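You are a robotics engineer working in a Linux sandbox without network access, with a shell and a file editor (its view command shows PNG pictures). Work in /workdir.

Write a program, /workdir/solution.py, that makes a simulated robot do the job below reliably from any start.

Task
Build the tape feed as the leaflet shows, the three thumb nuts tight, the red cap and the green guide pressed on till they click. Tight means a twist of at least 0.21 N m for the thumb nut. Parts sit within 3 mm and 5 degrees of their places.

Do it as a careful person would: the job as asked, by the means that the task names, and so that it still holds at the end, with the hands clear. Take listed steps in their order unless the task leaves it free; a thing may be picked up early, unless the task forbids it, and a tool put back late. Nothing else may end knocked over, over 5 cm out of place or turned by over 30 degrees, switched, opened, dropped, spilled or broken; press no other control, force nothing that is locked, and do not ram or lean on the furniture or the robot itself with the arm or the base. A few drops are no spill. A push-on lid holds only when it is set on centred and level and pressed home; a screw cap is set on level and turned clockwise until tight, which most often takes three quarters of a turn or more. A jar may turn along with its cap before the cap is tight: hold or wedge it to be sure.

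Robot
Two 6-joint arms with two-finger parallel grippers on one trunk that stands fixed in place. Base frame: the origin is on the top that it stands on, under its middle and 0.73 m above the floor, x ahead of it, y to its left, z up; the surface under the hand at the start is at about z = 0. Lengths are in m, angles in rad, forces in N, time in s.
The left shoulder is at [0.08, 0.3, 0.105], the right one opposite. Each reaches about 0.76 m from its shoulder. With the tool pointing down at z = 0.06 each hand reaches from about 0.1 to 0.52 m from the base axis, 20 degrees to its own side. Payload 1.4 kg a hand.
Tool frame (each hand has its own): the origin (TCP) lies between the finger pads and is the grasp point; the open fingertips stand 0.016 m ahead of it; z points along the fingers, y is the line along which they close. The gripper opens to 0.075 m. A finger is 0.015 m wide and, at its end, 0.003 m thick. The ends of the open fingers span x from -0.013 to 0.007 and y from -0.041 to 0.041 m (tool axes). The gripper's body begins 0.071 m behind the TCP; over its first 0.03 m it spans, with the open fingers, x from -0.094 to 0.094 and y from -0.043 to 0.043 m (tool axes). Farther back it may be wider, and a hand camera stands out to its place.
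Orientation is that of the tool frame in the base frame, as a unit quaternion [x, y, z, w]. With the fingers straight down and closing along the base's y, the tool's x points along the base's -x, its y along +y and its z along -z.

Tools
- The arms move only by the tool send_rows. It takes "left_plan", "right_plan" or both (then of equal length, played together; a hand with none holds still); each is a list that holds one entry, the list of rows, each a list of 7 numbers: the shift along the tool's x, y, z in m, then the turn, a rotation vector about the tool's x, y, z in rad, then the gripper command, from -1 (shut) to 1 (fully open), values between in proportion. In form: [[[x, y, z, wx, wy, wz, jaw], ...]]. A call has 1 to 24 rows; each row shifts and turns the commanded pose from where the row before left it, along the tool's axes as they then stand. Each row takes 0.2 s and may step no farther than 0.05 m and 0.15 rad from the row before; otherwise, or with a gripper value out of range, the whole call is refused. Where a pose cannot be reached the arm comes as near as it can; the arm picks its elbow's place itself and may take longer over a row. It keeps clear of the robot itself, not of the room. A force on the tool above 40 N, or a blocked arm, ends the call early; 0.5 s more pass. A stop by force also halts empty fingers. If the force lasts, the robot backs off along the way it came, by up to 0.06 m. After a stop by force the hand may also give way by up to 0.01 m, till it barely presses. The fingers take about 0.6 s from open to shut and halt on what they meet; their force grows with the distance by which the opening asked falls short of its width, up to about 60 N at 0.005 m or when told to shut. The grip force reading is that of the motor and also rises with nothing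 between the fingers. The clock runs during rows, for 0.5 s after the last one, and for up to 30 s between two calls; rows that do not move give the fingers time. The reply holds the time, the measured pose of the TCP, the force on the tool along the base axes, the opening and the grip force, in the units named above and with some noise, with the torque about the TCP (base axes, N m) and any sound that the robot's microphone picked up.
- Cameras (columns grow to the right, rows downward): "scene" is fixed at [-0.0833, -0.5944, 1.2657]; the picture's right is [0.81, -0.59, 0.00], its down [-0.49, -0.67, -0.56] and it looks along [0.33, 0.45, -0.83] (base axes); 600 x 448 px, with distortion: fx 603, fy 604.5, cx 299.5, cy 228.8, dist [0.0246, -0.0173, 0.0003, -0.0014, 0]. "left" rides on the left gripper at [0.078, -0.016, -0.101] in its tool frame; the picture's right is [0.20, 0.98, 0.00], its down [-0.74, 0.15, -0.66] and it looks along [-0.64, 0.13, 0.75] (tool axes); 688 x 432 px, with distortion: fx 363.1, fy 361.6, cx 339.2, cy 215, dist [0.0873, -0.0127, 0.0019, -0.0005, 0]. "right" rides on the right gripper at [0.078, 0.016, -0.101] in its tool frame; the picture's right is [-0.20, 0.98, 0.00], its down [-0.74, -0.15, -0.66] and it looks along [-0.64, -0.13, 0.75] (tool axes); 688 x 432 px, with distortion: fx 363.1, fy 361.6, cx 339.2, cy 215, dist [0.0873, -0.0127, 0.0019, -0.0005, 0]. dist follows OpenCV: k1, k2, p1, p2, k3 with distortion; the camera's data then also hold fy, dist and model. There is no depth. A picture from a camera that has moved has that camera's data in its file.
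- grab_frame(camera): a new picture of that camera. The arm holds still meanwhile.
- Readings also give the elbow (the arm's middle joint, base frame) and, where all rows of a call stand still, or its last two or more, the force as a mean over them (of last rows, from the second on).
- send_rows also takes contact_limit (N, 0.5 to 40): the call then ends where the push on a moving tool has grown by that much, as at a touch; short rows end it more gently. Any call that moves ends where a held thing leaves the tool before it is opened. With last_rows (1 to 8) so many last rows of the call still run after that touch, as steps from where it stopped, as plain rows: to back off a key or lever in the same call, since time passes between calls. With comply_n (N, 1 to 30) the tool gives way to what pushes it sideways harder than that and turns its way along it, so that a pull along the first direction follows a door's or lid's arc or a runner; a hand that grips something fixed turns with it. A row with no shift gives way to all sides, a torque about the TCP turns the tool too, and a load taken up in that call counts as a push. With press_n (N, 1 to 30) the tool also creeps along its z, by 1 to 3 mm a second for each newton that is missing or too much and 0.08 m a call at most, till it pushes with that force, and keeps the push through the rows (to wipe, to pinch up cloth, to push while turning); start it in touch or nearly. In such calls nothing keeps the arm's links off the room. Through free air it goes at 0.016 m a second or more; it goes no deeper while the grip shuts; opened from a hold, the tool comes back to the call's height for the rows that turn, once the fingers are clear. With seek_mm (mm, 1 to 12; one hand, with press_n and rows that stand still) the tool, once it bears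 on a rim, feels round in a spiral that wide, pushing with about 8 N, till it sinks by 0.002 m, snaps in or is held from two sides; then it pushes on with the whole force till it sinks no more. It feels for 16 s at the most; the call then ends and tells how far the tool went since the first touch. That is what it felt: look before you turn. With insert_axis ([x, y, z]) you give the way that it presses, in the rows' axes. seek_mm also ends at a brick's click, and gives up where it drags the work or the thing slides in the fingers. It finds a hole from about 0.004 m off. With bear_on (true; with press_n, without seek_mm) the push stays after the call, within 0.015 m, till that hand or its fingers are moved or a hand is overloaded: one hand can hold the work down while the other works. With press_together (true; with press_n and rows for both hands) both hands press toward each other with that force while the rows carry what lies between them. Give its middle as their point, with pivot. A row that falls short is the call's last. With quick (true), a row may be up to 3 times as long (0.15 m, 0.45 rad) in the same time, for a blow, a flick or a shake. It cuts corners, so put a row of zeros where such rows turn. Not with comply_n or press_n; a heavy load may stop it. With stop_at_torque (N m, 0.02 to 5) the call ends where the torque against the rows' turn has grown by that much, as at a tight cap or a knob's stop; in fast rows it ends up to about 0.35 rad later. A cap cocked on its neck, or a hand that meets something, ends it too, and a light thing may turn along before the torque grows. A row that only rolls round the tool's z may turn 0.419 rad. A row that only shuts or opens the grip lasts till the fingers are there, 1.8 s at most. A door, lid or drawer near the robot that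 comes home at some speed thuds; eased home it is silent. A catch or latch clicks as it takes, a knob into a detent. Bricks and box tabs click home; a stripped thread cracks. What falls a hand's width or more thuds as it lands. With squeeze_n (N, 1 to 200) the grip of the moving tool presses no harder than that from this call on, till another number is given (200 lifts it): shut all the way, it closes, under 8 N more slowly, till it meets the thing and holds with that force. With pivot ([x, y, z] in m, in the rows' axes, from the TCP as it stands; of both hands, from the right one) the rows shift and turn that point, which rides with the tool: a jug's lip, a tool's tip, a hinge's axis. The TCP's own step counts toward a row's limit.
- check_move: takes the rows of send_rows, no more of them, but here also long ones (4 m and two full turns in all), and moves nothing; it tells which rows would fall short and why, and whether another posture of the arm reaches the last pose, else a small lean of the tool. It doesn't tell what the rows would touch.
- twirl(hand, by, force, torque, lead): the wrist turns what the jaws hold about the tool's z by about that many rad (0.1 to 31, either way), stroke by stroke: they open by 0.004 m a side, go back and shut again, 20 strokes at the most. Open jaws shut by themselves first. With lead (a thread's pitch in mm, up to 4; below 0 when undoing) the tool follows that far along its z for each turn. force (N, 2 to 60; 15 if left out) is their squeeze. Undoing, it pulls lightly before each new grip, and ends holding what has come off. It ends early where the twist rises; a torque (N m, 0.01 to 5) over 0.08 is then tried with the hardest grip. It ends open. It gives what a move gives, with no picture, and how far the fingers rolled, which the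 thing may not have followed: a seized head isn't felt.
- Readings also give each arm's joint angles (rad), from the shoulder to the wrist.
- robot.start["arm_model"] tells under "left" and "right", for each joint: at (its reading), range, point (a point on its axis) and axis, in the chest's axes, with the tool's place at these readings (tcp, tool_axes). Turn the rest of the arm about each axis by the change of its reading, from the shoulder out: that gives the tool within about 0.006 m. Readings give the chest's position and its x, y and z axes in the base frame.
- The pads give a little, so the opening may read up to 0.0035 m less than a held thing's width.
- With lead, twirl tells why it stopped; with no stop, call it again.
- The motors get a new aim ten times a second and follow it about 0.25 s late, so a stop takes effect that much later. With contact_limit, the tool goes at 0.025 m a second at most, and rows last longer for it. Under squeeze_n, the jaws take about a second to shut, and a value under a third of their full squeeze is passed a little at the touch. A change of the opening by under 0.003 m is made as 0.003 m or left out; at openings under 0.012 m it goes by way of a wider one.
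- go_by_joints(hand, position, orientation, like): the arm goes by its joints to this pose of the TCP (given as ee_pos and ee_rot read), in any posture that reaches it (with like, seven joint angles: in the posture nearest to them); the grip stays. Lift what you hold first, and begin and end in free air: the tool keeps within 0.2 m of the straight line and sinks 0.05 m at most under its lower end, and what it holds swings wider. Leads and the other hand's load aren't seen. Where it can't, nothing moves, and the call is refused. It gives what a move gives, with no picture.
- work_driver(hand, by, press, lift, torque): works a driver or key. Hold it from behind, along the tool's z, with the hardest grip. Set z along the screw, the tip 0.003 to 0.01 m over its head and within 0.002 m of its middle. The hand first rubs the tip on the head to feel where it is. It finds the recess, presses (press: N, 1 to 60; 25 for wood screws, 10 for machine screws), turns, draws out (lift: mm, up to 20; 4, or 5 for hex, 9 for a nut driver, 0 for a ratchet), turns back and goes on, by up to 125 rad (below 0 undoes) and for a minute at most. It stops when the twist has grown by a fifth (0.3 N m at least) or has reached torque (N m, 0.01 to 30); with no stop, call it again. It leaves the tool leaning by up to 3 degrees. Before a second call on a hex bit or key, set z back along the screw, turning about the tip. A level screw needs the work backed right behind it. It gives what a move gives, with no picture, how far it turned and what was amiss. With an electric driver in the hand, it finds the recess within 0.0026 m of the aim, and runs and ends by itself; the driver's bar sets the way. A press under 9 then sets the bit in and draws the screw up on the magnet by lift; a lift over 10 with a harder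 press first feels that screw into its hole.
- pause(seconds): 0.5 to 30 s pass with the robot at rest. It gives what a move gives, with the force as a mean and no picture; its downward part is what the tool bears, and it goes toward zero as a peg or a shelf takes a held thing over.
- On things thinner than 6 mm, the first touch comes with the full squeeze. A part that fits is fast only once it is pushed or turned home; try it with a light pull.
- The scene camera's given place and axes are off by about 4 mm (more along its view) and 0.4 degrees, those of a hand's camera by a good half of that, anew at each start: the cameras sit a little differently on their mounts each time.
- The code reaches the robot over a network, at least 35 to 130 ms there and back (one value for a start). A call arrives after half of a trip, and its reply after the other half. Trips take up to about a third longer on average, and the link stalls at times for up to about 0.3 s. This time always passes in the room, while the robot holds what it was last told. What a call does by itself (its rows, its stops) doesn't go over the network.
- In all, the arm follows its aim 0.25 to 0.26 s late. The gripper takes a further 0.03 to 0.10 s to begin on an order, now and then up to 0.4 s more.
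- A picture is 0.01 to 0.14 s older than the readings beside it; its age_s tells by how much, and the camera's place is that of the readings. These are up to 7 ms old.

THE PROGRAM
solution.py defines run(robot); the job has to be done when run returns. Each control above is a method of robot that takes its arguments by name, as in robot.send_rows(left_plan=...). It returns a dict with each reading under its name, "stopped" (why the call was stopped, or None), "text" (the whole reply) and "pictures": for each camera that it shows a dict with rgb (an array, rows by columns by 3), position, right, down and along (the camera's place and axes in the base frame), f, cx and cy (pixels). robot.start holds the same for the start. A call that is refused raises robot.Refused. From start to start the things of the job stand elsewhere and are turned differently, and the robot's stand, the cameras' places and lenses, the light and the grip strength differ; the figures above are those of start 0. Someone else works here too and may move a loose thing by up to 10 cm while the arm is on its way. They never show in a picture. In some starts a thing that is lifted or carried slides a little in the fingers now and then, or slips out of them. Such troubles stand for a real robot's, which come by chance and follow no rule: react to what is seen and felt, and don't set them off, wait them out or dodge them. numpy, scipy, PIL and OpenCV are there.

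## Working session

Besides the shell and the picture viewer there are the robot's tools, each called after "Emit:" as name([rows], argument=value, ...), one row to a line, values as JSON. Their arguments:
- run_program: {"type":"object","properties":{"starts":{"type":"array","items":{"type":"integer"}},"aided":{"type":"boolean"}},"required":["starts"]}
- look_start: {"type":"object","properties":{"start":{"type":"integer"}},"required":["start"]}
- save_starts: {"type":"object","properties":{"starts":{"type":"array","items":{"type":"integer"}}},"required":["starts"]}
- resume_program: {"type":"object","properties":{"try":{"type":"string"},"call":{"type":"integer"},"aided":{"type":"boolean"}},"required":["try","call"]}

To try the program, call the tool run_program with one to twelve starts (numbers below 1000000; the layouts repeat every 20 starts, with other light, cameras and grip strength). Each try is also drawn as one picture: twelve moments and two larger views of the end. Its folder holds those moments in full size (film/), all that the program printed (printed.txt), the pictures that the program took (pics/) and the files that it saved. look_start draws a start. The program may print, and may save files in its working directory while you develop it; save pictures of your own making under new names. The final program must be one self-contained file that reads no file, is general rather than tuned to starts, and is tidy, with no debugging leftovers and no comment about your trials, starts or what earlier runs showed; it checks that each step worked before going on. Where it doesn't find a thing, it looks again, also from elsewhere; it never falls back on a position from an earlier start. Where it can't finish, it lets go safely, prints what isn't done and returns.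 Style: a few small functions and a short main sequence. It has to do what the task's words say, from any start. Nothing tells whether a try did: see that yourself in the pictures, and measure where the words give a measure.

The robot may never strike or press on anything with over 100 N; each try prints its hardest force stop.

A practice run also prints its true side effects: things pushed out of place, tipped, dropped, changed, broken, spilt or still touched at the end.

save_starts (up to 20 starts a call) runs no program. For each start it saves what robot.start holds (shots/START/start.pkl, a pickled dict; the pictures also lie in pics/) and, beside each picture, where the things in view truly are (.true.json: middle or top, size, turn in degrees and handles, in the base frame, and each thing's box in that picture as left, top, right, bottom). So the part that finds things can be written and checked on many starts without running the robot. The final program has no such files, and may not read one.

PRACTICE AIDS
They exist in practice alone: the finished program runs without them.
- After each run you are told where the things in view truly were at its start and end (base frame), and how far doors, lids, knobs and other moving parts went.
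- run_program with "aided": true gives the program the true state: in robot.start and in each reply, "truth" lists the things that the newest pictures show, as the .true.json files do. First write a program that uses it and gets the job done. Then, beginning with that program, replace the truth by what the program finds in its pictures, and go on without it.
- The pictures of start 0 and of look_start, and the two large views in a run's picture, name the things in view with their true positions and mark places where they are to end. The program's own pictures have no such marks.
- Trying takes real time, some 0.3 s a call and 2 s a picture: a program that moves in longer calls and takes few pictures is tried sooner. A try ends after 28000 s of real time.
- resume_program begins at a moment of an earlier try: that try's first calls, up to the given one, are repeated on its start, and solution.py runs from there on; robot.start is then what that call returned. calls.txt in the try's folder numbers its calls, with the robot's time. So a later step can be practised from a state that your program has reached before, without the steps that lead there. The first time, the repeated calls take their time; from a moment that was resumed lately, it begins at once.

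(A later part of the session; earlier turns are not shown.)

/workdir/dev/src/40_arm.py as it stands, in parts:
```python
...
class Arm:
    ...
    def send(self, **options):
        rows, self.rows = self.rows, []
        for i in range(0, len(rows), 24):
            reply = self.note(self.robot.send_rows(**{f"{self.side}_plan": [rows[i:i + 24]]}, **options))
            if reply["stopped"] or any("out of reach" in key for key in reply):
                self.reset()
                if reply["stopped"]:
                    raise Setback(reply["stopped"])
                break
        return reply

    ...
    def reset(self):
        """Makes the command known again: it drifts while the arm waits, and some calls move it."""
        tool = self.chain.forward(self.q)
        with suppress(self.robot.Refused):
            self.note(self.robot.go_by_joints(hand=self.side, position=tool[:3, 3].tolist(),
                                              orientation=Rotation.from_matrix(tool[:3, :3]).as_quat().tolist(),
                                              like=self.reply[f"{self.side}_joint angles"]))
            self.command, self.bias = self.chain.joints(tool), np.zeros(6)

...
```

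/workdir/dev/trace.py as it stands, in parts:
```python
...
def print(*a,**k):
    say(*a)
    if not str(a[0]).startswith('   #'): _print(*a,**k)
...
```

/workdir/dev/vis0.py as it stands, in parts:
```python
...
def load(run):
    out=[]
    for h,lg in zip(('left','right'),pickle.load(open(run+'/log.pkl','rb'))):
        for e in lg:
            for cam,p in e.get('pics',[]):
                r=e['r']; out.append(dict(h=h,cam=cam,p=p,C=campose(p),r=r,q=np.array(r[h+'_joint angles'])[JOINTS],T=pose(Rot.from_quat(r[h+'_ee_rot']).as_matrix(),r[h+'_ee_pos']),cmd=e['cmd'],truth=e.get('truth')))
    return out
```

```bash
cd /workdir; cat dev/calls.py; grep -ho "'heard': '[^']*'" runs/0[23]*/log.txt | sort | uniq -c; for f in runs/03[0-3]*/log.txt; do echo "== $f: $(grep -E 'red cap cost|press \(|heard.*(snap|pop)|green guide cost' $f | sed -E 's/.*(red cap|green guide) cost.*\| at.* yaw ([-0-9]*) lean ([0-9]*).*/[\1 y\2 l\3]/; s/.*press \(28, ([0-9]+)\).*/P\1/; s/.*(send_rows|go_by_joints) .*: .(.*).\}/\1:\2/' | tr '\n' ' ' | sed 's/send_rows/s/g; s/go_by_joints/GO/g')"; done
```

```text
# usage: calls.py run a b : one line per call
import pickle,sys,glob,numpy as np
run=glob.glob('/workdir/runs/'+sys.argv[1]+'*')[0]
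s,log=pickle.load(open(run+'/rec.pkl','rb')); T=[0]+[float(l.split()[1]) for l in open(run+'/calls.txt') if l[0].isdigit()]
off=len(T)-1-len(log)
for n in range(int(sys.argv[2]),min(int(sys.argv[3]),len(T))):
    nm,k,r=log[n-1-off]; side=k.get('hand') or k.get('camera') or ('left' if 'left_plan' in k else 'right')
    x='' if nm=='grab_frame' or isinstance(r,str) else '%s w%.1f F%s tz%.2f %s %s'%(np.round(np.array(r[side+'_ee_pos'])*1000,1),r[side+'_width']*1000,r[side+'_wrist_force'],r[side+'_torque'][2],r.get('heard') or '',(r['stopped'] or '')[:70])
    print(n,'%.1f'%(T[n]-T[n-1]),nm[:4],side[0],len(k.get(side+'_plan',[[]])[0]),{a:b for a,b in k.items() if 'plan' not in a and a not in('like','orientation','position','hand','camera','insert_axis')} or '',x)
      4 'heard': 'pop'
    104 'heard': 'snap'
== runs/030_start142/log.txt: [green guide y-30 l52] 
== runs/030_start144/log.txt: [green guide y-90 l38] [green guide y-10 l52] [green guide y-80 l38] [green guide y90 l8] [green guide y-160 l45] [green guide y-90 l15] [green guide y30 l15] [green guide y-80 l38] [green guide y-90 l8] s:snap P12 
== runs/030_start146/log.txt: [green guide y-70 l38] [green guide y-30 l52] 
== runs/030_start148/log.txt: [green guide y90 l52] [green guide y30 l23] [green guide y10 l15] [green guide y10 l15] [green guide y-30 l15] [green guide y-30 l23] [green guide y-170 l45] [green guide y90 l52] [green guide y-170 l45] [green guide y-90 l8] s:snap P12 
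== runs/031_start141/log.txt: [green guide y-90 l30] [green guide y-30 l53] [green guide y-90 l38] [green guide y0 l52] [green guide y-70 l30] [green guide y90 l52] s:snap P12 
== runs/031_start143/log.txt: [green guide y-90 l23] [green guide y-10 l53] [green guide y-50 l38] [green guide y110 l38] [green guide y110 l38] [green guide y110 l38] [green guide y90 l23] [green guide y90 l45] s:snap P12 
== runs/031_start150/log.txt: [green guide y70 l53] [green guide y110 l38] [green guide y80 l52] [green guide y-10 l30] [green guide y90 l45] [green guide y-10 l23] [green guide y90 l45] s:snap P12 
== runs/031_start152/log.txt: [green guide y10 l53] [green guide y170 l38] 
== runs/032_start160/log.txt: [green guide y-70 l8] [green guide y90 l52] P12 P24 [red cap y165 l15] s:snap P12 [green guide y-90 l8] s:snap P12 
== runs/032_start161/log.txt: [green guide y90 l52] s:snap P12 [red cap y165 l45] P12 P24 [red cap y-75 l0] P12 P24 [red cap y-150 l7] s:snap P12 
== runs/032_start164/log.txt: [green guide y110 l23] [green guide y90 l52] s:snap P12 [red cap y75 l23] s:snap P12 
== runs/032_start172/log.txt: [green guide y-30 l30] [green guide y90 l52] s:snap P12 [red cap y30 l8] s:snap P12 
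== runs/032_start173/log.txt: [green guide y90 l52] s:snap P12 [red cap y60 l15] s:snap P12 
== runs/032_start175/log.txt: [green guide y90 l52] [red cap y60 l15] s:snap P12 [green guide y90 l52] s:snap P12 
== runs/032_start176/log.txt: [green guide y90 l52] s:snap P12 [red cap y150 l7] s:snap P12 
== runs/032_start179/log.txt: [green guide y-90 l8] [green guide y90 l52] s:snap P12 [red cap y90 l23] s:snap GO:pop P12 s:snap GO:pop P24 [red cap y75 l7] s:snap P12 
== runs/033_start182/log.txt: [green guide y-70 l23] [red cap y165 l7] s:snap P12 [green guide y110 l23] [green guide y90 l52] s:snap P12 
== runs/033_start183/log.txt: [green guide y90 l52] s:snap P12 [red cap y60 l23] [red cap y90 l52] [red cap y105 l23] s:snap P12 
== runs/033_start185/log.txt: [green guide y-70 l0] [green guide y-70 l30] [green guide y90 l52] s:snap P12 [red cap y60 l8] s:snap P12 
== runs/033_start186/log.txt: [green guide y90 l23] [green guide y90 l52] s:snap P12 [red cap y60 l15] s:snap P12 
== runs/033_start187/log.txt: [green guide y-70 l8] [green guide y90 l52] s:snap P12 [red cap y90 l60] P12 GO:snap P24 s:pop 
== runs/033_start188/log.txt: [green guide y-70 l15] [green guide y90 l52] s:snap P12 [red cap y60 l8] s:snap P12 
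== runs/033_start189/log.txt: [green guide y-70 l8] [green guide y90 l52] s:snap P12 [red cap y30 l0] [red cap y165 l38] s:snap P12 
== runs/033_start190/log.txt: [green guide y-70 l15] [green guide y90 l52] s:snap P12 [red cap y60 l15] s:snap P12 
== runs/033_start191/log.txt: [green guide y-70 l15] [green guide y90 l52] s:snap P12 [red cap y60 l15] s:snap P12 
== runs/033_start194/log.txt: [green guide y90 l38] s:snap P12 [red cap y30 l7] [red cap y180 l38] s:snap P12 
== runs/033_start197/log.txt: [green guide y110 l15] [green guide y90 l52] s:snap P12 [red cap y90 l15] s:snap P12 
== runs/033_start198/log.txt: [green guide y90 l23] [green guide y90 l52] [red cap y180 l52] P12 s:snap P24 [green guide y90 l52] s:snap P12 
```

```bash
cd /workdir; grep -n -B8 -A8 -i "stop" runs/033_start182/log.txt | head -120
```

```text
48-     in hand [-0.2  0.2  0.1] [0.  0.8 0. ] sup 0.83 est-true [0.3 0.8 0.3] tilt 0/1
49-  #106 lower to 0.0 [-0.5 -1.1  0.4] F [-1.3, 0.1, 0.1] w 36.9
50-  #109 align [ 0.1 -0.1 -0.   0.2  0.1  0.5] sup 0.89 len 594
51-  #109 seat [-0.4  0.3  0.1] lean 0.9 sup 0.93 est-true [-0.4  0.3  0.1] tilt 1/0
52-#110 t214 wall264 spacer cost 0.9 left at [177. -43.] yaw 16 lean 23 lift 1.0 op 34 sl 0.42 | at [-11. -48.] yaw 30 lean 23 lift 1.4 op 25 sl 0.56  
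53-  #113 align [ 0.1  0.   0.1 -0.1  0.1  0.2] sup 1.00 len 164
54-  close: moved [ 0.4 -0.1  0. ] score 1.01 lift 1.0 op 34 est-true [0.4 0.7 0.6] tilt 0/0
55-     settle x1 [-0.4 -0.7 -0.1] bias [-0.3 -1.7  3.2 -2.3  1.3 -0.5]
56:   #115 send_rows {'stopped': 'stopped in row 4 (left hand): the force on the tool passed its limit at 40 N (the readings are from after the stop); the commanded pose is now the measured one'}
57:Trying anew: stopped in row 4 (left hand): the force on the tool passed its limit at 40 N (the readings are from after the stop); the commanded pose is now the measured one.
58-#116 t225 wall276 spacer cost 1.3 left at [177. -43.] yaw -28 lean 23 lift 1.0 op 34 sl 0.58 | at [-11. -48.] yaw -45 lean 23 lift 1.4 op 25 sl 0.92  
59-  #119 align [ 0.3 -0.1  0.1  0.9 -0.3 -1.7] sup 0.86 len 140
60-  close: moved [0.  0.5 0. ] score 0.96 lift 1.0 op 34 est-true [0.4 1.1 0.6] tilt 0/0
61-     settle x1 [-0.6 -0.3  0.7] bias [-0.5  2.2 -2.7  1.6 -0.9 -1.5]
62-  #122 gripped: w 16.2 hold-nominal [ 0.3 -0.2 -3.3]
63-  #126 align [ 0.1 -0.2 -0.2  1.1 -0.1 -0.1] sup 0.71 len 2159
64-     in hand [ 0.1  0.  -0.2] [-0.1  0.7  0.1] sup 0.95 est-true [0.2 0.4 1.4] tilt 2/1
65-     settle x2 [-0.4  0.6 -0.8] bias [ 0.4  0.4 -2.7  0.  -0.2 -2.1]
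--
239-  #454 thread True
240-  #480 tight True [0.02, 0.01, -0.03, 0.05, -0.01, 0.04, 0.04, -0.01, 0.04, -0.05, 0.0, 0.04, 0.03, 0.0, 0.03, 0.05, 0.48]
241-  #483 align [-0.9 -0.5 -0.5  0.5 -0.4  0.4] sup 0.63 len 2719
242-  #483 seat [-0.  -0.5 -0.4] lean 1.5 sup 0.91 est-true [-0.  -0.5 -0.4] tilt 1/0
243-#484 t1056 wall1372 green guide cost 8.9 right at [-100. -424.] yaw 100 lean 34 lift 4.3 op 42 sl 0.16 | at [ -50. -220.] yaw -70 lean 23 lift 0.0 op 33 sl 0.54 SPARE 
244-  #487 align [ 0.1  0.4 -0.6  4.5 -1.3  2.4] sup 0.82 len 440
245-  close: moved [0.7 2.  0.2] score 0.73 lift 3.2 op 42 true?
246-     settle x1 [-0.3  0.9  1. ] bias [ 2.3  2.7  1.3 -2.8 -0.4  3. ]
247:   #489 send_rows {'stopped': 'stopped in row 5 (right hand): the force on the tool passed its limit at 40 N (the readings are from after the stop); the commanded pose is now the measured one'}
248:Trying anew: stopped in row 5 (right hand): the force on the tool passed its limit at 40 N (the readings are from after the stop); the commanded pose is now the measured one.
249-#490 t1069 wall1380 red cap cost 0.5 right at [  35. -400.] yaw -1 lean 8 lift 0.0 op 32 sl 0.36 | at [-11. -48.] yaw 165 lean 7 lift 0.0 op 23 sl 0.21  
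250-  #493 align [-0.1 -0.4 -0.4  0.3 -0.9  0.3] sup 0.84 len 124
251-  close: moved [-0.5  0.1  0.1] score 0.96 lift 0.0 op 32 est-true [-1.4 -0.3  0.4] tilt 0/0
252-     settle x1 [-0.1  0.1  0.4] bias [ 0.8  1.7 -1.4  1.1  1.8  1. ]
253-  #496 gripped: w 14.8 hold-nominal [0.6 0.  0.4]
254-  #501 align [-0.1 -0.2  0.   0.8  0.2 -1.6] sup 0.65 len 4682
255-     in hand [-0.1  0.1 -0.9] [-0.   0.8 -0. ] sup 0.96 est-true [-0.1 -0.1  0.5] tilt 1/0
256-     settle x2 [-0.1 -0.6  0.4] bias [ 1.1  5.  -1.8 -1.1  1.5  1.5]
```

```bash
cd /workdir/dev; export OMP_NUM_THREADS=1 OPENBLAS_NUM_THREADS=1; python3 calls.py 033_start182 110 124; python3 calls.py 033_start182 484 492; python3 - <<'E'
import pickle,glob,numpy as np
from scipy.spatial.transform import Rotation as R
for run in sorted(glob.glob('/workdir/runs/03[23]*')):
    s,log=pickle.load(open(run+'/rec.pkl','rb'))
    prev=None
    for i,(nm,k,r) in enumerate(log):
        if nm=='send_rows' and 'press_n' in k and not isinstance(r,str):
            side='left' if 'left_plan' in k else 'right'
            M=R.from_quat(r[side+'_ee_rot']).as_matrix(); M0=R.from_quat(prev[side+'_ee_rot']).as_matrix()
            nxt=log[i+1][2]
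            print(run[-3:],i+1,'w%.0f'%(r[side+'_width']*1000),'lean %2.0f'%np.degrees(np.arccos(-M0[2,2])),'F',r[side+'_wrist_force'],'move',np.round((np.array(r[side+'_ee_pos'])-prev[side+'_ee_pos'])*1000,1),'turn %.1f'%np.degrees(R.from_matrix(M@M0.T).magnitude()),'back',np.round((np.array(nxt[side+'_ee_pos'])-r[side+'_ee_pos'])*1000,1),r.get('heard'),nxt.get('heard'))
        if nm!='grab_frame' and not isinstance(r,str): prev=r
E
```

```text
110 2.5 send l 8  [333.8 201.8 118.1] w44.8 F[-0.8, -0.9, -0.9] tz0.00  
111 2.1 go_b l 0  [333.8 201.9 117.9] w44.8 F[0.2, 0.2, 0.4] tz0.03  
112 3.5 send l 13  [495.4  45.4  66.4] w34.9 F[2.9, -1.4, 0.4] tz0.01  
113 0.2 grab l 0  
114 2.7 send l 9  [508.3  47.6  65.1] w34.9 F[0.2, 0.9, -0.5] tz0.00  
115 1.4 send l 6  [506.9  47.9  28.6] w34.9 F[-0.2, 0.5, 0.2] tz-0.03  stopped in row 4 (left hand): the force on the tool passed its limit a
116 0.8 go_b l 0  [506.7  47.7  28.7] w34.9 F[1.0, -0.3, 1.0] tz0.02  
117 1.8 go_b l 0  [506.7  47.7  28.7] w34.9 F[0.0, -1.9, 1.1] tz0.03  
118 3.7 send l 13  [498.5  55.7  70.8] w34.9 F[3.8, -1.5, 1.2] tz0.02  
119 0.1 grab l 0  
120 2.7 send l 9  [508.4  51.2  66.1] w34.9 F[0.8, -0.3, -0.1] tz0.01  
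121 1.9 send l 6  [508.3  51.1  32.5] w34.9 F[-2.0, 1.3, -1.8] tz-0.02  
122 1.2 send l 2 {'squeeze_n': 55} [508.6  50.9  32.5] w16.2 F[-0.9, 0.5, 0.3] tz0.03  
123 1.9 send l 6  [507.7  51.3  60.9] w16.2 F[-1.1, -0.3, 0.1] tz0.03  
484 1.7 send r 4  [332.5 -23.8 124.1] w35.6 F[3.3, 2.7, 1.0] tz0.00  
485 2.9 go_b r 0  [332.7 -23.5 123.8] w35.6 F[1.2, 0.6, 1.3] tz-0.01  
486 5.0 send r 19  [ 217.4 -313.5  126.3] w41.8 F[0.0, 0.2, 1.0] tz-0.02  
487 0.1 grab r 0  
488 3.0 send r 10  [ 221.5 -325.5   57.1] w41.8 F[-0.3, 0.2, 0.2] tz-0.01  
489 1.5 send r 6  [ 229.9 -321.8   23. ] w41.8 F[-1.2, 0.3, 1.3] tz-0.01  stopped in row 5 (right hand): the force on the tool passed its limit 
490 0.9 go_b r 0  [ 229.9 -321.8   23. ] w41.8 F[-1.0, -0.3, 0.8] tz0.00  
491 1.5 go_b r 0  [ 229.9 -321.8   23. ] w41.8 F[-0.3, 1.1, 0.5] tz-0.05  
160 543 w25 lean 56 F [-8.5, -19.7, 25.3] move [-0.6 -0.7 -9. ] turn 4.7 back [0.2 0.  6.7] None None
160 545 w25 lean 61 F [-6.7, -15.2, 29.0] move [-0.1 -0.6 -6.8] turn 2.2 back [ 0.6 -0.3  6.5] None None
160 566 w14 lean 13 F [-5.5, -0.4, 19.0] move [-1.4 -0.1 -5.4] turn 4.8 back [ 0.4 -0.3  3.6] snap None
160 582 w25 lean  7 F [0.9, 0.2, 22.5] move [-0.3 -0.1 -4.6] turn 2.7 back [0.3 0.4 2.3] snap None
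161 573 w25 lean 53 F [-7.6, -18.6, 24.7] move [-0.8  0.1 -8.7] turn 4.8 back [0.2 0.4 5.6] snap None
161 597 w15 lean 45 F [-8.6, -3.7, 14.6] move [-0.9 -0.5 -7. ] turn 9.0 back [-0.5 -0.2  4.6] None None
161 599 w15 lean 55 F [-9.0, -7.9, 15.9] move [-2.8  0.9 -5.2] turn 10.9 back [-0.4  0.   5.3] None None
161 615 w15 lean  3 F [-0.5, -0.9, 25.6] move [-0.2 -0.2 -3.1] turn 3.2 back [0.  0.3 2.4] None None
161 617 w15 lean  3 F [-3.0, 0.1, 27.6] move [-1.5  1.1 -4.5] turn 3.1 back [ 1.2 -0.2  4.5] None None
161 629 w15 lean  5 F [-8.2, 0.7, 24.3] move [-1.3 -0.8 -6.1] turn 3.3 back [0.4 0.5 3.9] snap None
164 543 w25 lean 51 F [-6.2, -18.5, 26.5] move [ 0.   0.7 -7.7] turn 5.8 back [0.1 0.7 4.2] snap None
164 570 w15 lean 19 F [-2.8, -4.9, 20.3] move [-1.1 -0.2 -5.4] turn 5.1 back [ 0.5 -0.3  1.4] snap None
172 515 w25 lean 55 F [-8.7, -22.9, 26.5] move [ 0.1 -0.6 -8.7] turn 3.1 back [0.1 0.2 4.8] snap None
172 544 w15 lean  6 F [-0.3, -1.6, 21.8] move [-1.4  0.6 -4.2] turn 3.7 back [ 0.3 -0.7  2.4] snap None
173 488 w25 lean 56 F [-8.2, -17.3, 23.6] move [-0.5 -0.5 -8.4] turn 4.4 back [0.1 0.  5.9] snap None
173 508 w15 lean 17 F [-1.2, -4.7, 21.0] move [-1.3  1.2 -7.3] turn 3.7 back [ 0.8 -0.7  2.7] snap None
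175 498 w15 lean 17 F [-1.8, -4.3, 19.7] move [-0.5 -0.6 -4.9] turn 3.7 back [-0.1 -0.5  3.5] snap None
175 523 w25 lean 53 F [-7.8, -19.5, 24.8] move [-0.6 -0.2 -9.5] turn 4.6 back [ 0.4 -0.3  6.6] snap None
176 525 w25 lean 55 F [-7.3, -17.9, 25.8] move [ -1.7   0.3 -10.8] turn 4.6 back [ 0.7 -0.1  5.8] snap None
176 545 w14 lean  6 F [-5.3, 0.0, 21.9] move [-0.1 -0.4 -4.6] turn 3.8 back [ 0.1 -0.8  3.1] snap None
179 548 w25 lean 53 F [-8.4, -18.7, 24.6] move [ 0.2 -0.1 -8. ] turn 4.6 back [0.3 0.4 4.6] snap None
179 568 w15 lean 21 F [-0.8, -5.5, 20.4] move [-1.4  0.4 -4.7] turn 4.6 back [ 0.4 -0.5  2.4] snap pop
179 570 w15 lean 25 F [-3.1, -9.5, 24.9] move [-1.   0.4 -7.9] turn 5.2 back [1.  0.2 6.5] snap pop
179 585 w15 lean  9 F [-2.3, 7.2, 24.6] move [ 0.  0. -5.] turn 2.9 back [-0.1  0.3  3.5] snap None
182 506 w15 lean  6 F [-5.5, -1.6, 21.1] move [-0.9  0.5 -4.3] turn 3.8 back [ 0.8 -0.7  3.2] snap None
182 545 w25 lean 55 F [-7.9, -16.5, 24.3] move [-1.   0.1 -9.6] turn 4.4 back [ 0.3 -0.1  5.8] snap None
183 518 w25 lean 55 F [-7.6, -23.4, 24.3] move [-0.4 -0.4 -8.6] turn 4.2 back [0.3 0.2 6.1] snap None
183 545 w15 lean 25 F [-1.0, -5.3, 20.2] move [-2.  -0.3 -4.6] turn 4.2 back [ 0.6 -0.5  3.2] snap None
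185 564 w25 lean 55 F [-7.9, -19.9, 26.1] move [-1.1  0.1 -8.3] turn 3.3 back [ 0.6 -0.4  5.5] snap None
185 583 w15 lean 11 F [-0.9, -2.8, 22.8] move [-0.9  0.1 -3.9] turn 3.4 back [ 0.4 -0.4  3.2] snap None
186 525 w25 lean 53 F [-7.2, -17.8, 23.2] move [-0.1 -0.7 -8.4] turn 4.4 back [0.2 0.  5.7] snap None
186 545 w15 lean 15 F [-3.2, -3.5, 19.2] move [-1.4  0.3 -4.8] turn 4.4 back [-0.4  0.   2.7] snap None
187 534 w25 lean 53 F [-6.8, -18.1, 24.3] move [ 0.5 -0.3 -7.9] turn 5.0 back [0.1 0.1 4.9] snap None
187 555 w15 lean 57 F [-6.7, -21.8, 21.0] move [ 0.5  3.  -5.2] turn 7.9 back [-0.4 -0.5  2.7] None None
187 557 w15 lean 65 F [-8.5, -24.3, 27.7] move [ 1.8  1.6 -8.9] turn 7.6 back [ 0.  -0.4  6.8] None snap
188 519 w25 lean 54 F [-9.2, -20.2, 26.4] move [-0.4 -0.5 -8.4] turn 4.0 back [ 0.7 -0.1  4.5] snap None
188 539 w15 lean  8 F [-1.4, -2.6, 21.8] move [-1.6 -0.1 -4.1] turn 3.9 back [-0.2  0.2  2.4] snap None
189 514 w25 lean 52 F [-8.1, -21.1, 28.1] move [ 0.1  0.2 -8.2] turn 4.5 back [0.1 0.7 3.2] snap None
189 553 w15 lean 38 F [-9.6, -0.5, 17.7] move [ 0.3  0.2 -7. ] turn 10.0 back [0.2 0.4 3.5] snap None
190 547 w25 lean 56 F [-8.3, -20.0, 24.5] move [ -0.7  -0.9 -10.8] turn 3.5 back [ 0.  -0.4  7.8] snap None
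190 567 w15 lean 21 F [-1.8, -3.8, 18.4] move [-0.6  0.9 -4.2] turn 2.9 back [-0.4 -0.3  3.6] snap None
191 551 w25 lean 53 F [-6.3, -19.1, 23.4] move [-0.8 -0.6 -7.6] turn 4.3 back [ 0.5 -0.3  5. ] snap None
191 572 w15 lean 15 F [-1.0, -2.4, 19.3] move [-1.9  0.9 -6.3] turn 4.8 back [ 0.4 -0.7  2.4] snap None
194 493 w25 lean 38 F [-4.5, -14.2, 23.8] move [-0.9 -0.3 -5.8] turn 2.1 back [ 0.3 -0.5  3.7] snap None
194 530 w15 lean 36 F [-7.4, -4.4, 15.8] move [ 0.  -0.6 -7.4] turn 8.9 back [-0.7  0.3  3.6] snap None
197 517 w25 lean 54 F [-6.9, -17.7, 25.2] move [-1.   0.3 -9.2] turn 4.5 back [0.3 0.1 5.2] snap None
197 538 w15 lean 16 F [-1.5, -3.5, 21.8] move [-1.3  0.4 -4. ] turn 4.1 back [-0.6 -0.2  2.6] snap None
198 560 w15 lean 36 F [-8.5, -4.1, 14.1] move [-0.8 -0.2 -7.3] turn 8.7 back [ 0.2 -0.9  4.2] None None
198 562 w15 lean 45 F [-10.6, -8.2, 15.0] move [-2.6 -0.2 -6.9] turn 10.1 back [ 0.  -0.9  4.3] snap None
198 595 w25 lean 55 F [-7.1, -20.8, 24.6] move [ 0.2 -0.6 -8.8] turn 3.8 back [ 0.  -0.7  6.2] snap None
```

```bash
cd /workdir; ls runs/033_start182; grep -rh "passed its limit" runs/0[23]*/log.txt | grep -v "^Trying" | sed -E 's/.*limit at ([0-9]+) N.*/\1/' | sort -n | uniq -c; grep -c "" runs/033_start182/printed.txt; tail -5 runs/033_start182/printed.txt; grep -B3 "passed its limit" runs/02[5-9]*/log.txt runs/03*/log.txt | grep -v Trying | cut -c1-170 | head -60
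```

```text
calls.txt
film
film.png
log.txt
pics
printed.txt
rec.pkl
solution.py
states.pkl
views.pkl
      4 40
4
Trying anew: the spacer does not lie as expected.
Trying anew: stopped in row 4 (left hand): the force on the tool passed its limit at 40 N (the readings are from after the stop); the commanded pose is now the measured one.
Trying anew: stopped in row 5 (right hand): the force on the tool passed its limit at 40 N (the readings are from after the stop); the commanded pose is now the measured one.
The tape feed is built.
runs/026_start60/log.txt-  #372 gripped: w 43.9 hold-nominal [-0.   0.1 -0.1]
runs/026_start60/log.txt-  #376 align [-0.1  0.1  0.1  0.5 -1.3  0.9] sup 0.93 len 817
runs/026_start60/log.txt-     in hand [ 0.2 -0.1 -1.2] [-2.1  0.2  0.5] sup 0.83 est-true [-0.1  0.4 -0.3] tilt 3/5
runs/026_start60/log.txt:   #377 send_rows {'stopped': 'stopped in row 3 (right hand): the force on the tool passed its limit at 40 N (the readings are from after the sto
--
runs/033_start182/log.txt-  #113 align [ 0.1  0.   0.1 -0.1  0.1  0.2] sup 1.00 len 164
runs/033_start182/log.txt-  close: moved [ 0.4 -0.1  0. ] score 1.01 lift 1.0 op 34 est-true [0.4 0.7 0.6] tilt 0/0
runs/033_start182/log.txt-     settle x1 [-0.4 -0.7 -0.1] bias [-0.3 -1.7  3.2 -2.3  1.3 -0.5]
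runs/033_start182/log.txt:   #115 send_rows {'stopped': 'stopped in row 4 (left hand): the force on the tool passed its limit at 40 N (the readings are from after the sto
--
runs/033_start182/log.txt-  #487 align [ 0.1  0.4 -0.6  4.5 -1.3  2.4] sup 0.82 len 440
runs/033_start182/log.txt-  close: moved [0.7 2.  0.2] score 0.73 lift 3.2 op 42 true?
runs/033_start182/log.txt-     settle x1 [-0.3  0.9  1. ] bias [ 2.3  2.7  1.3 -2.8 -0.4  3. ]
runs/033_start182/log.txt:   #489 send_rows {'stopped': 'stopped in row 5 (right hand): the force on the tool passed its limit at 40 N (the readings are from after the st
```

```bash
cd /workdir; cat dev/src/60_bench.py dev/src/70_plan.py
```

```text
# ---------------------------------------------------------------- what is where

TIPS = np.vstack([solid.skin(3 * MM) for solid in FINGERS[1][:2]])
SHANKS = np.vstack([solid.skin(6 * MM) for solid in FINGERS[1][2:]])
BODY = np.vstack([solid.skin(12 * MM) for solid in PALM])
MOTOR = WRIST.skin(12 * MM)


def headroom(arm, terrain, tool, opening, wide=0, q=None):
    """How far a hand may sink before it comes too close to the terrain or to the foot of its arm."""
    def both(points):
        points = points + (0, opening / 2, 0)
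        return np.vstack([points, points * (1, -1, 1)])

    q = arm.joints(tool) if q is None else q
    body = carry(arm.chain.forward(q), BODY) - arm.chain.foot
    over_foot = body[norm(body[:, :2], axis=1) < 0.07, 2] - 0.075
    motor = pose((-0.044, 0, 0), (0, 0, q[5])) @ pose((0.044, 0, 0))
    groups = ((both(TIPS), 2, 1.5), (both(SHANKS), 4, 2), (BODY, 9, 5), (carry(motor, MOTOR), 9, 5))
    return min(over_foot.min(initial=1), *(terrain.headroom(carry(tool, points), margin + wide) - gap * MM
                                           for points, margin, gap in groups))


def bodies_of(parts):
    return [body for part in parts for body in part.bodies]


def gap(one, two):
    return norm(one.place - two.place) - one.kind.radius - two.kind.radius


def same_place(one, two):
    """Whether two sightings cannot be of different parts."""
    return any(solid.distance(carry(inv(where), a.place[None]))[0] < 0.45 * min(a.kind.height, a.kind.span(EYE))
               for a, b in ((one, two), (two, one)) for solid, where in b.bodies)


class Bench:
    """The arms, the parts that lie about, and those that are built in."""

    def __init__(self, robot):
        self.arms = [Arm(robot, "left"), Arm(robot, "right")]
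        self.loose, self.built, self.last_seen, self.vain_searches = [], [], {}, []
        self.origin = None      # where the held part lay
        for arm in self.arms:
            arm.jaw = 0
            arm.reset()
            arm.play([arm.overview(30), arm.overview(70)])
        views = [arm.snap() for arm in self.arms for _ in arm.sweep()]
        self.fixed = placed([LEAFLET]) + placed(FEET, inv(calibrate(views)))
        self.ground = Terrain(placed(FIXTURE + STAND) + self.fixed)
        self.working = self.arms[-1]
        for view in views:
            self.review(view.arm.aim(view))

    def terrain(self, without=None):
        return Terrain(bodies_of(part for part in self.loose + self.built if part is not without), self.ground)

    def around(self, part):
        """What is in the way of a hand that grasps the part; the fingers pass a small one on both sides."""
        return self.terrain(part if part.kind.radius < 0.04 else None)

    def lacks(self, kind):
        return sum(part.kind is kind for part in self.loose + self.built) < kind.count

    def has_room(self, part):
        """Whether a part can be where it seems to be: on the table and clear of what is built in."""
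        skin = carry(part.pose, part.kind.skin)
        return overlies(TABLE, part.place) and all(solid.distance(carry(inv(where), skin)).min() > -2 * MM
                                               for solid, where in bodies_of(self.built))

    def look(self, arm, held=()):
        """Takes a picture, from which the arm learns where it is and the bench where the parts are."""
        view = arm.snap()
        arm.align(view, placed(FIXTURE) + bodies_of(self.built), self.fixed + bodies_of([*self.loose, *held]))
        return view

    def review(self, view):
        """Brings the list of loose parts up to date with a view."""
        kept = [part for part in self.loose if part.mounted]
        known = self.fixed + placed(FIXTURE[2:]) + bodies_of(self.built + kept)
        sight = Sight(view, known)
        for part in sorted((part for part in self.loose if not part.mounted), key=lambda part: -part.kind.radius):
            others = known + bodies_of(other for other in self.loose if other is not part)
            if view.sees(carry(part.pose, part.kind.skin[::5]), others).mean() > 0.4:
                fresh, overlap, support = refine(sight, part, others)
                if overlap < 0.35:
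                    continue
                part.score *= 0.9
                if overlap * support < 0.7:
                    kept += [part, fresh]
                    continue
                part.pose, part.kind, part.score = fresh.pose, fresh.kind, max(part.score, fresh.score)
            kept.append(part)
            if part.score > 0.7:
                sight.strike(part)
        wanted = [kind for kind in KINDS if sum(part.kind is kind for part in self.built) < kind.count]
        self.loose = []
        for part in sorted(kept + detect(sight, wanted, known), key=lambda part: -part.score - part.mounted):
            twin = next((other for other in self.loose if same_place(part, other)), None)
            if twin and {twin.kind, part.kind} == {ROLLER, RUBBER}:
                twin.kind = roller_kind(view, replace(twin, kind=RUBBER), known)
            elif not twin and part.kind in [*wanted, RUBBER] and (part.mounted or self.has_room(part)):
                self.loose.append(part)


# ---------------------------------------------------------------- planning

ROOMY, TIGHT, LET_GO = 16 * MM, 10 * MM, 7 * MM         # by how much the jaws are wider than the part


@dataclass(eq=False)
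class Seat:
    """Where a part is to be put. From that far above, its pin or socket guides it."""
    kind: Kind
    pose: np.ndarray
    depth: float = 0

    def offset(self, part):
        """How far a part is beside the seat and above it, and by what angle it leans."""
        off = part.place - self.pose[:3, 3]
        return norm(off[:2]), off[2], min(lean(part.pose @ like) for like in part.kind.alike[[0, -1]])

    def covers(self, part):
        return part.kind is self.kind and self.offset(part)[0] < 0.015

    def bears(self, part):
        aside, above, leans = self.offset(part)
        return aside < 2.5 * MM and above < self.depth and leans < 12 * DEG

    def holds(self, part):
        aside, above, leans = self.offset(part)
        return aside < 2 * MM and abs(above) < 2.5 * MM and leans < 4 * DEG


@dataclass
class Stance:
    cost: float
    grasp: np.ndarray       # the tool's pose in the part's frame
    lift: float             # by how much the hand has to stay higher than that
    opening: float


@dataclass
class Move:
    cost: float
    arm: Arm
    part: Part
    pick: Stance
    seat: Seat
    put: Stance


def cheapest(moves):
    return min(filter(None, moves), key=lambda move: move.cost, default=None)


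def stance(arm, terrain, thing, grasp, rise, lift_cost, most_lift, openings):
    """The easiest of the like ways to hold a part or a seat's part by that grasp, or None."""
    grasps = thing.kind.alike @ grasp
    tools = thing.pose @ grasps
    q = arm.rough_joints(tools)
    slack = np.minimum(arm.slack(q), arm.slack(arm.rough_joints(raised(tools, rise))) + 0.05)
    leans = np.arccos(np.clip(-tools[:, 2, 2], -1, 1))
    costs = np.clip(1 - slack / 0.3, 0, 1) ** 2 + leans ** 2 + 3 * np.abs(tools[:, 2, 1]) + 0.1 * np.abs(q - arm.q).max(1)
    costs += sum(np.exp(-norm(q - mishap, axis=1) / 0.6) for mishap in arm.mishaps)
    costs[(slack < 0.06) | (leans > 64 * DEG)] = np.inf
    best = None
    for i in np.argsort(costs):
        if costs[i] >= (best.cost if best else np.inf):
            break
        aim = arm.joints(tools[i])
        for more, wide, extra in openings:
            opening = thing.kind.span(grasp) + more
            lift = max(0, -headroom(arm, terrain, tools[i], opening, wide, aim))
            cost = costs[i] + extra + lift * lift_cost
            if lift <= most_lift and cost < (best.cost if best else np.inf):
                best = Stance(cost, grasps[i], lift, opening)
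            if not lift:
                break
    return best


def pick_stance(arm, terrain, part, grasp, leeway=0):
    most = (7.5 if part.kind is GUIDE or part.kind is NUT and lean(part.pose) > 2 else 3.5) * MM + leeway
    return stance(arm, terrain, part, grasp, 0.03, 150, most, [(ROOMY, 2, 0), (ROOMY, 0, 0.4), (TIGHT, 0, 1)])


def stroke(arm, seat, goal):
    """Poses of the tool round a nut, clockwise, from as far back to as far on as the arm gets."""
    tools = np.array([seat.pose @ pose(turn=(0, 0, -angle)) @ inv(seat.pose) @ goal for angle in np.arange(-32, 33) / 8])
    barred = arm.slack(arm.rough_joints(tools)) < 0.04
    barred[32] = False
    return tools[~barred & (barred.cumsum() == barred.cumsum()[32])]


def put_stance(arm, terrain, seat, grasp):
    screws = seat.kind is NUT and seat.depth
    most = 0 if screws else max(seat.depth - 12 * MM, 3 * MM)
    put = stance(arm, terrain, seat, grasp, seat.depth + 0.012, 40, most, [(LET_GO, 1, 0), (LET_GO, 0, 0.3)])
    if put and screws:
        put.cost += 0.7 * max(0, 13 - len(stroke(arm, seat, seat.pose @ put.grasp)))
    return put


def spare_seats(terrain, part, near, *other_turns):
    """Free, level places to set the part down, in each attitude; the best come first."""
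    spots = np.mgrid[-170:171:20, -440:441:20, 0:1].reshape(3, -1).T * MM
    rings = spots[:, None] + np.vstack([circle(r, 0, sides=24) for r in np.arange(0, part.kind.radius + 0.06, 0.008)])
    heights, radii = terrain.height(rings, 4), norm(rings[0] - spots[0], axis=1)
    uneven = (np.abs(heights - heights[:, :1]) > MM) & (radii < part.kind.radius + 8 * MM)
    free = np.where(heights > heights[:, :1] + 0.012, radii, 1).min(1) - part.kind.radius
    merit = np.minimum(free, 0.05) - 0.3 * norm(spots[:, :2] - near[:2], axis=1)
    chosen = []
    for i in np.argsort(-merit):
        if len(chosen) < 10 and heights[i, 0] < 0.012 and not uneven[i].any() and all(norm(spots[i] - s) > 0.05 for s in chosen):
            chosen.append(spots[i])
    groups = [list(group) for _, group in itertools.groupby([*part.kind.rests, *other_turns], lambda turn: round(lean(turn), 2))]
    return [Seat(part.kind, rest(Part(part.kind, pose(spot) @ turn)).pose) for group in groups for spot in chosen for turn in group]


def plan(bench, part, seat, due=True):
    """The move that takes the part to its seat, if it is due, or else to a spare one from where it can go on."""
    around, empty, grasps = bench.around(part), bench.terrain(part), part.kind.grasps
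    keys = [(arm, side, n) for arm in bench.arms for side, n in grasps]
    picks = {key: pick_stance(key[0], around, part, grasps[key[1:]]) for key in keys}
    puts = {key: put_stance(key[0], empty, seat, grasps[key[1:]]) for key in keys
            if key[1] and abs(key[2]) < (1 if part.kind is NUT else 9)}
    if not any(picks.values()) or due and not any(puts.values()):
        return None

    def easiest(goal, options):
        return cheapest(Move(pick.cost + put.cost + 0.017 * n * n, arm, part, pick, goal, put)
                        for (arm, _, n), pick, put in options if pick and put)

    def set_down(spare, arm, side, n):
        """A part that is let go with a small lean rights itself."""
        for off in (0, -1, 1, -2, 2):
            if put := (side, n + off) in grasps and put_stance(arm, empty, spare, grasps[side, n + off]):
                return replace(put, cost=put.cost + 0.5 * abs(off))

    if part.mounted and seat.bears(part):
        return easiest(seat, ((key, pick, pick) for key, pick in picks.items() if key[1] and abs(key[2]) < 3))
    best = easiest(seat, ((key, picks[key], put) for key, put in puts.items() if due))
    between = np.mean([carry(arm.base, arm.chain.foot + (0.2, 0, 0)) for arm in bench.arms], axis=0)
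    for spare in spare_seats(bench.terrain(), part, between) if not best or best.cost > 4 else ():
        onward = easiest(seat, ((key, pick_stance(key[0], empty, spare, grasps[key[1:]]), put)
                                for key, put in puts.items() if put))
        ahead = 2.5 + (onward.cost if onward else 20 + 3 * lean(spare.pose))
        if not best or ahead < best.cost:
            first = easiest(spare, ((key, pick, set_down(spare, *key)) for key, pick in picks.items() if pick))
            if first and (not best or first.cost + ahead < best.cost):
                best = replace(first, cost=first.cost + ahead)
    return best
```

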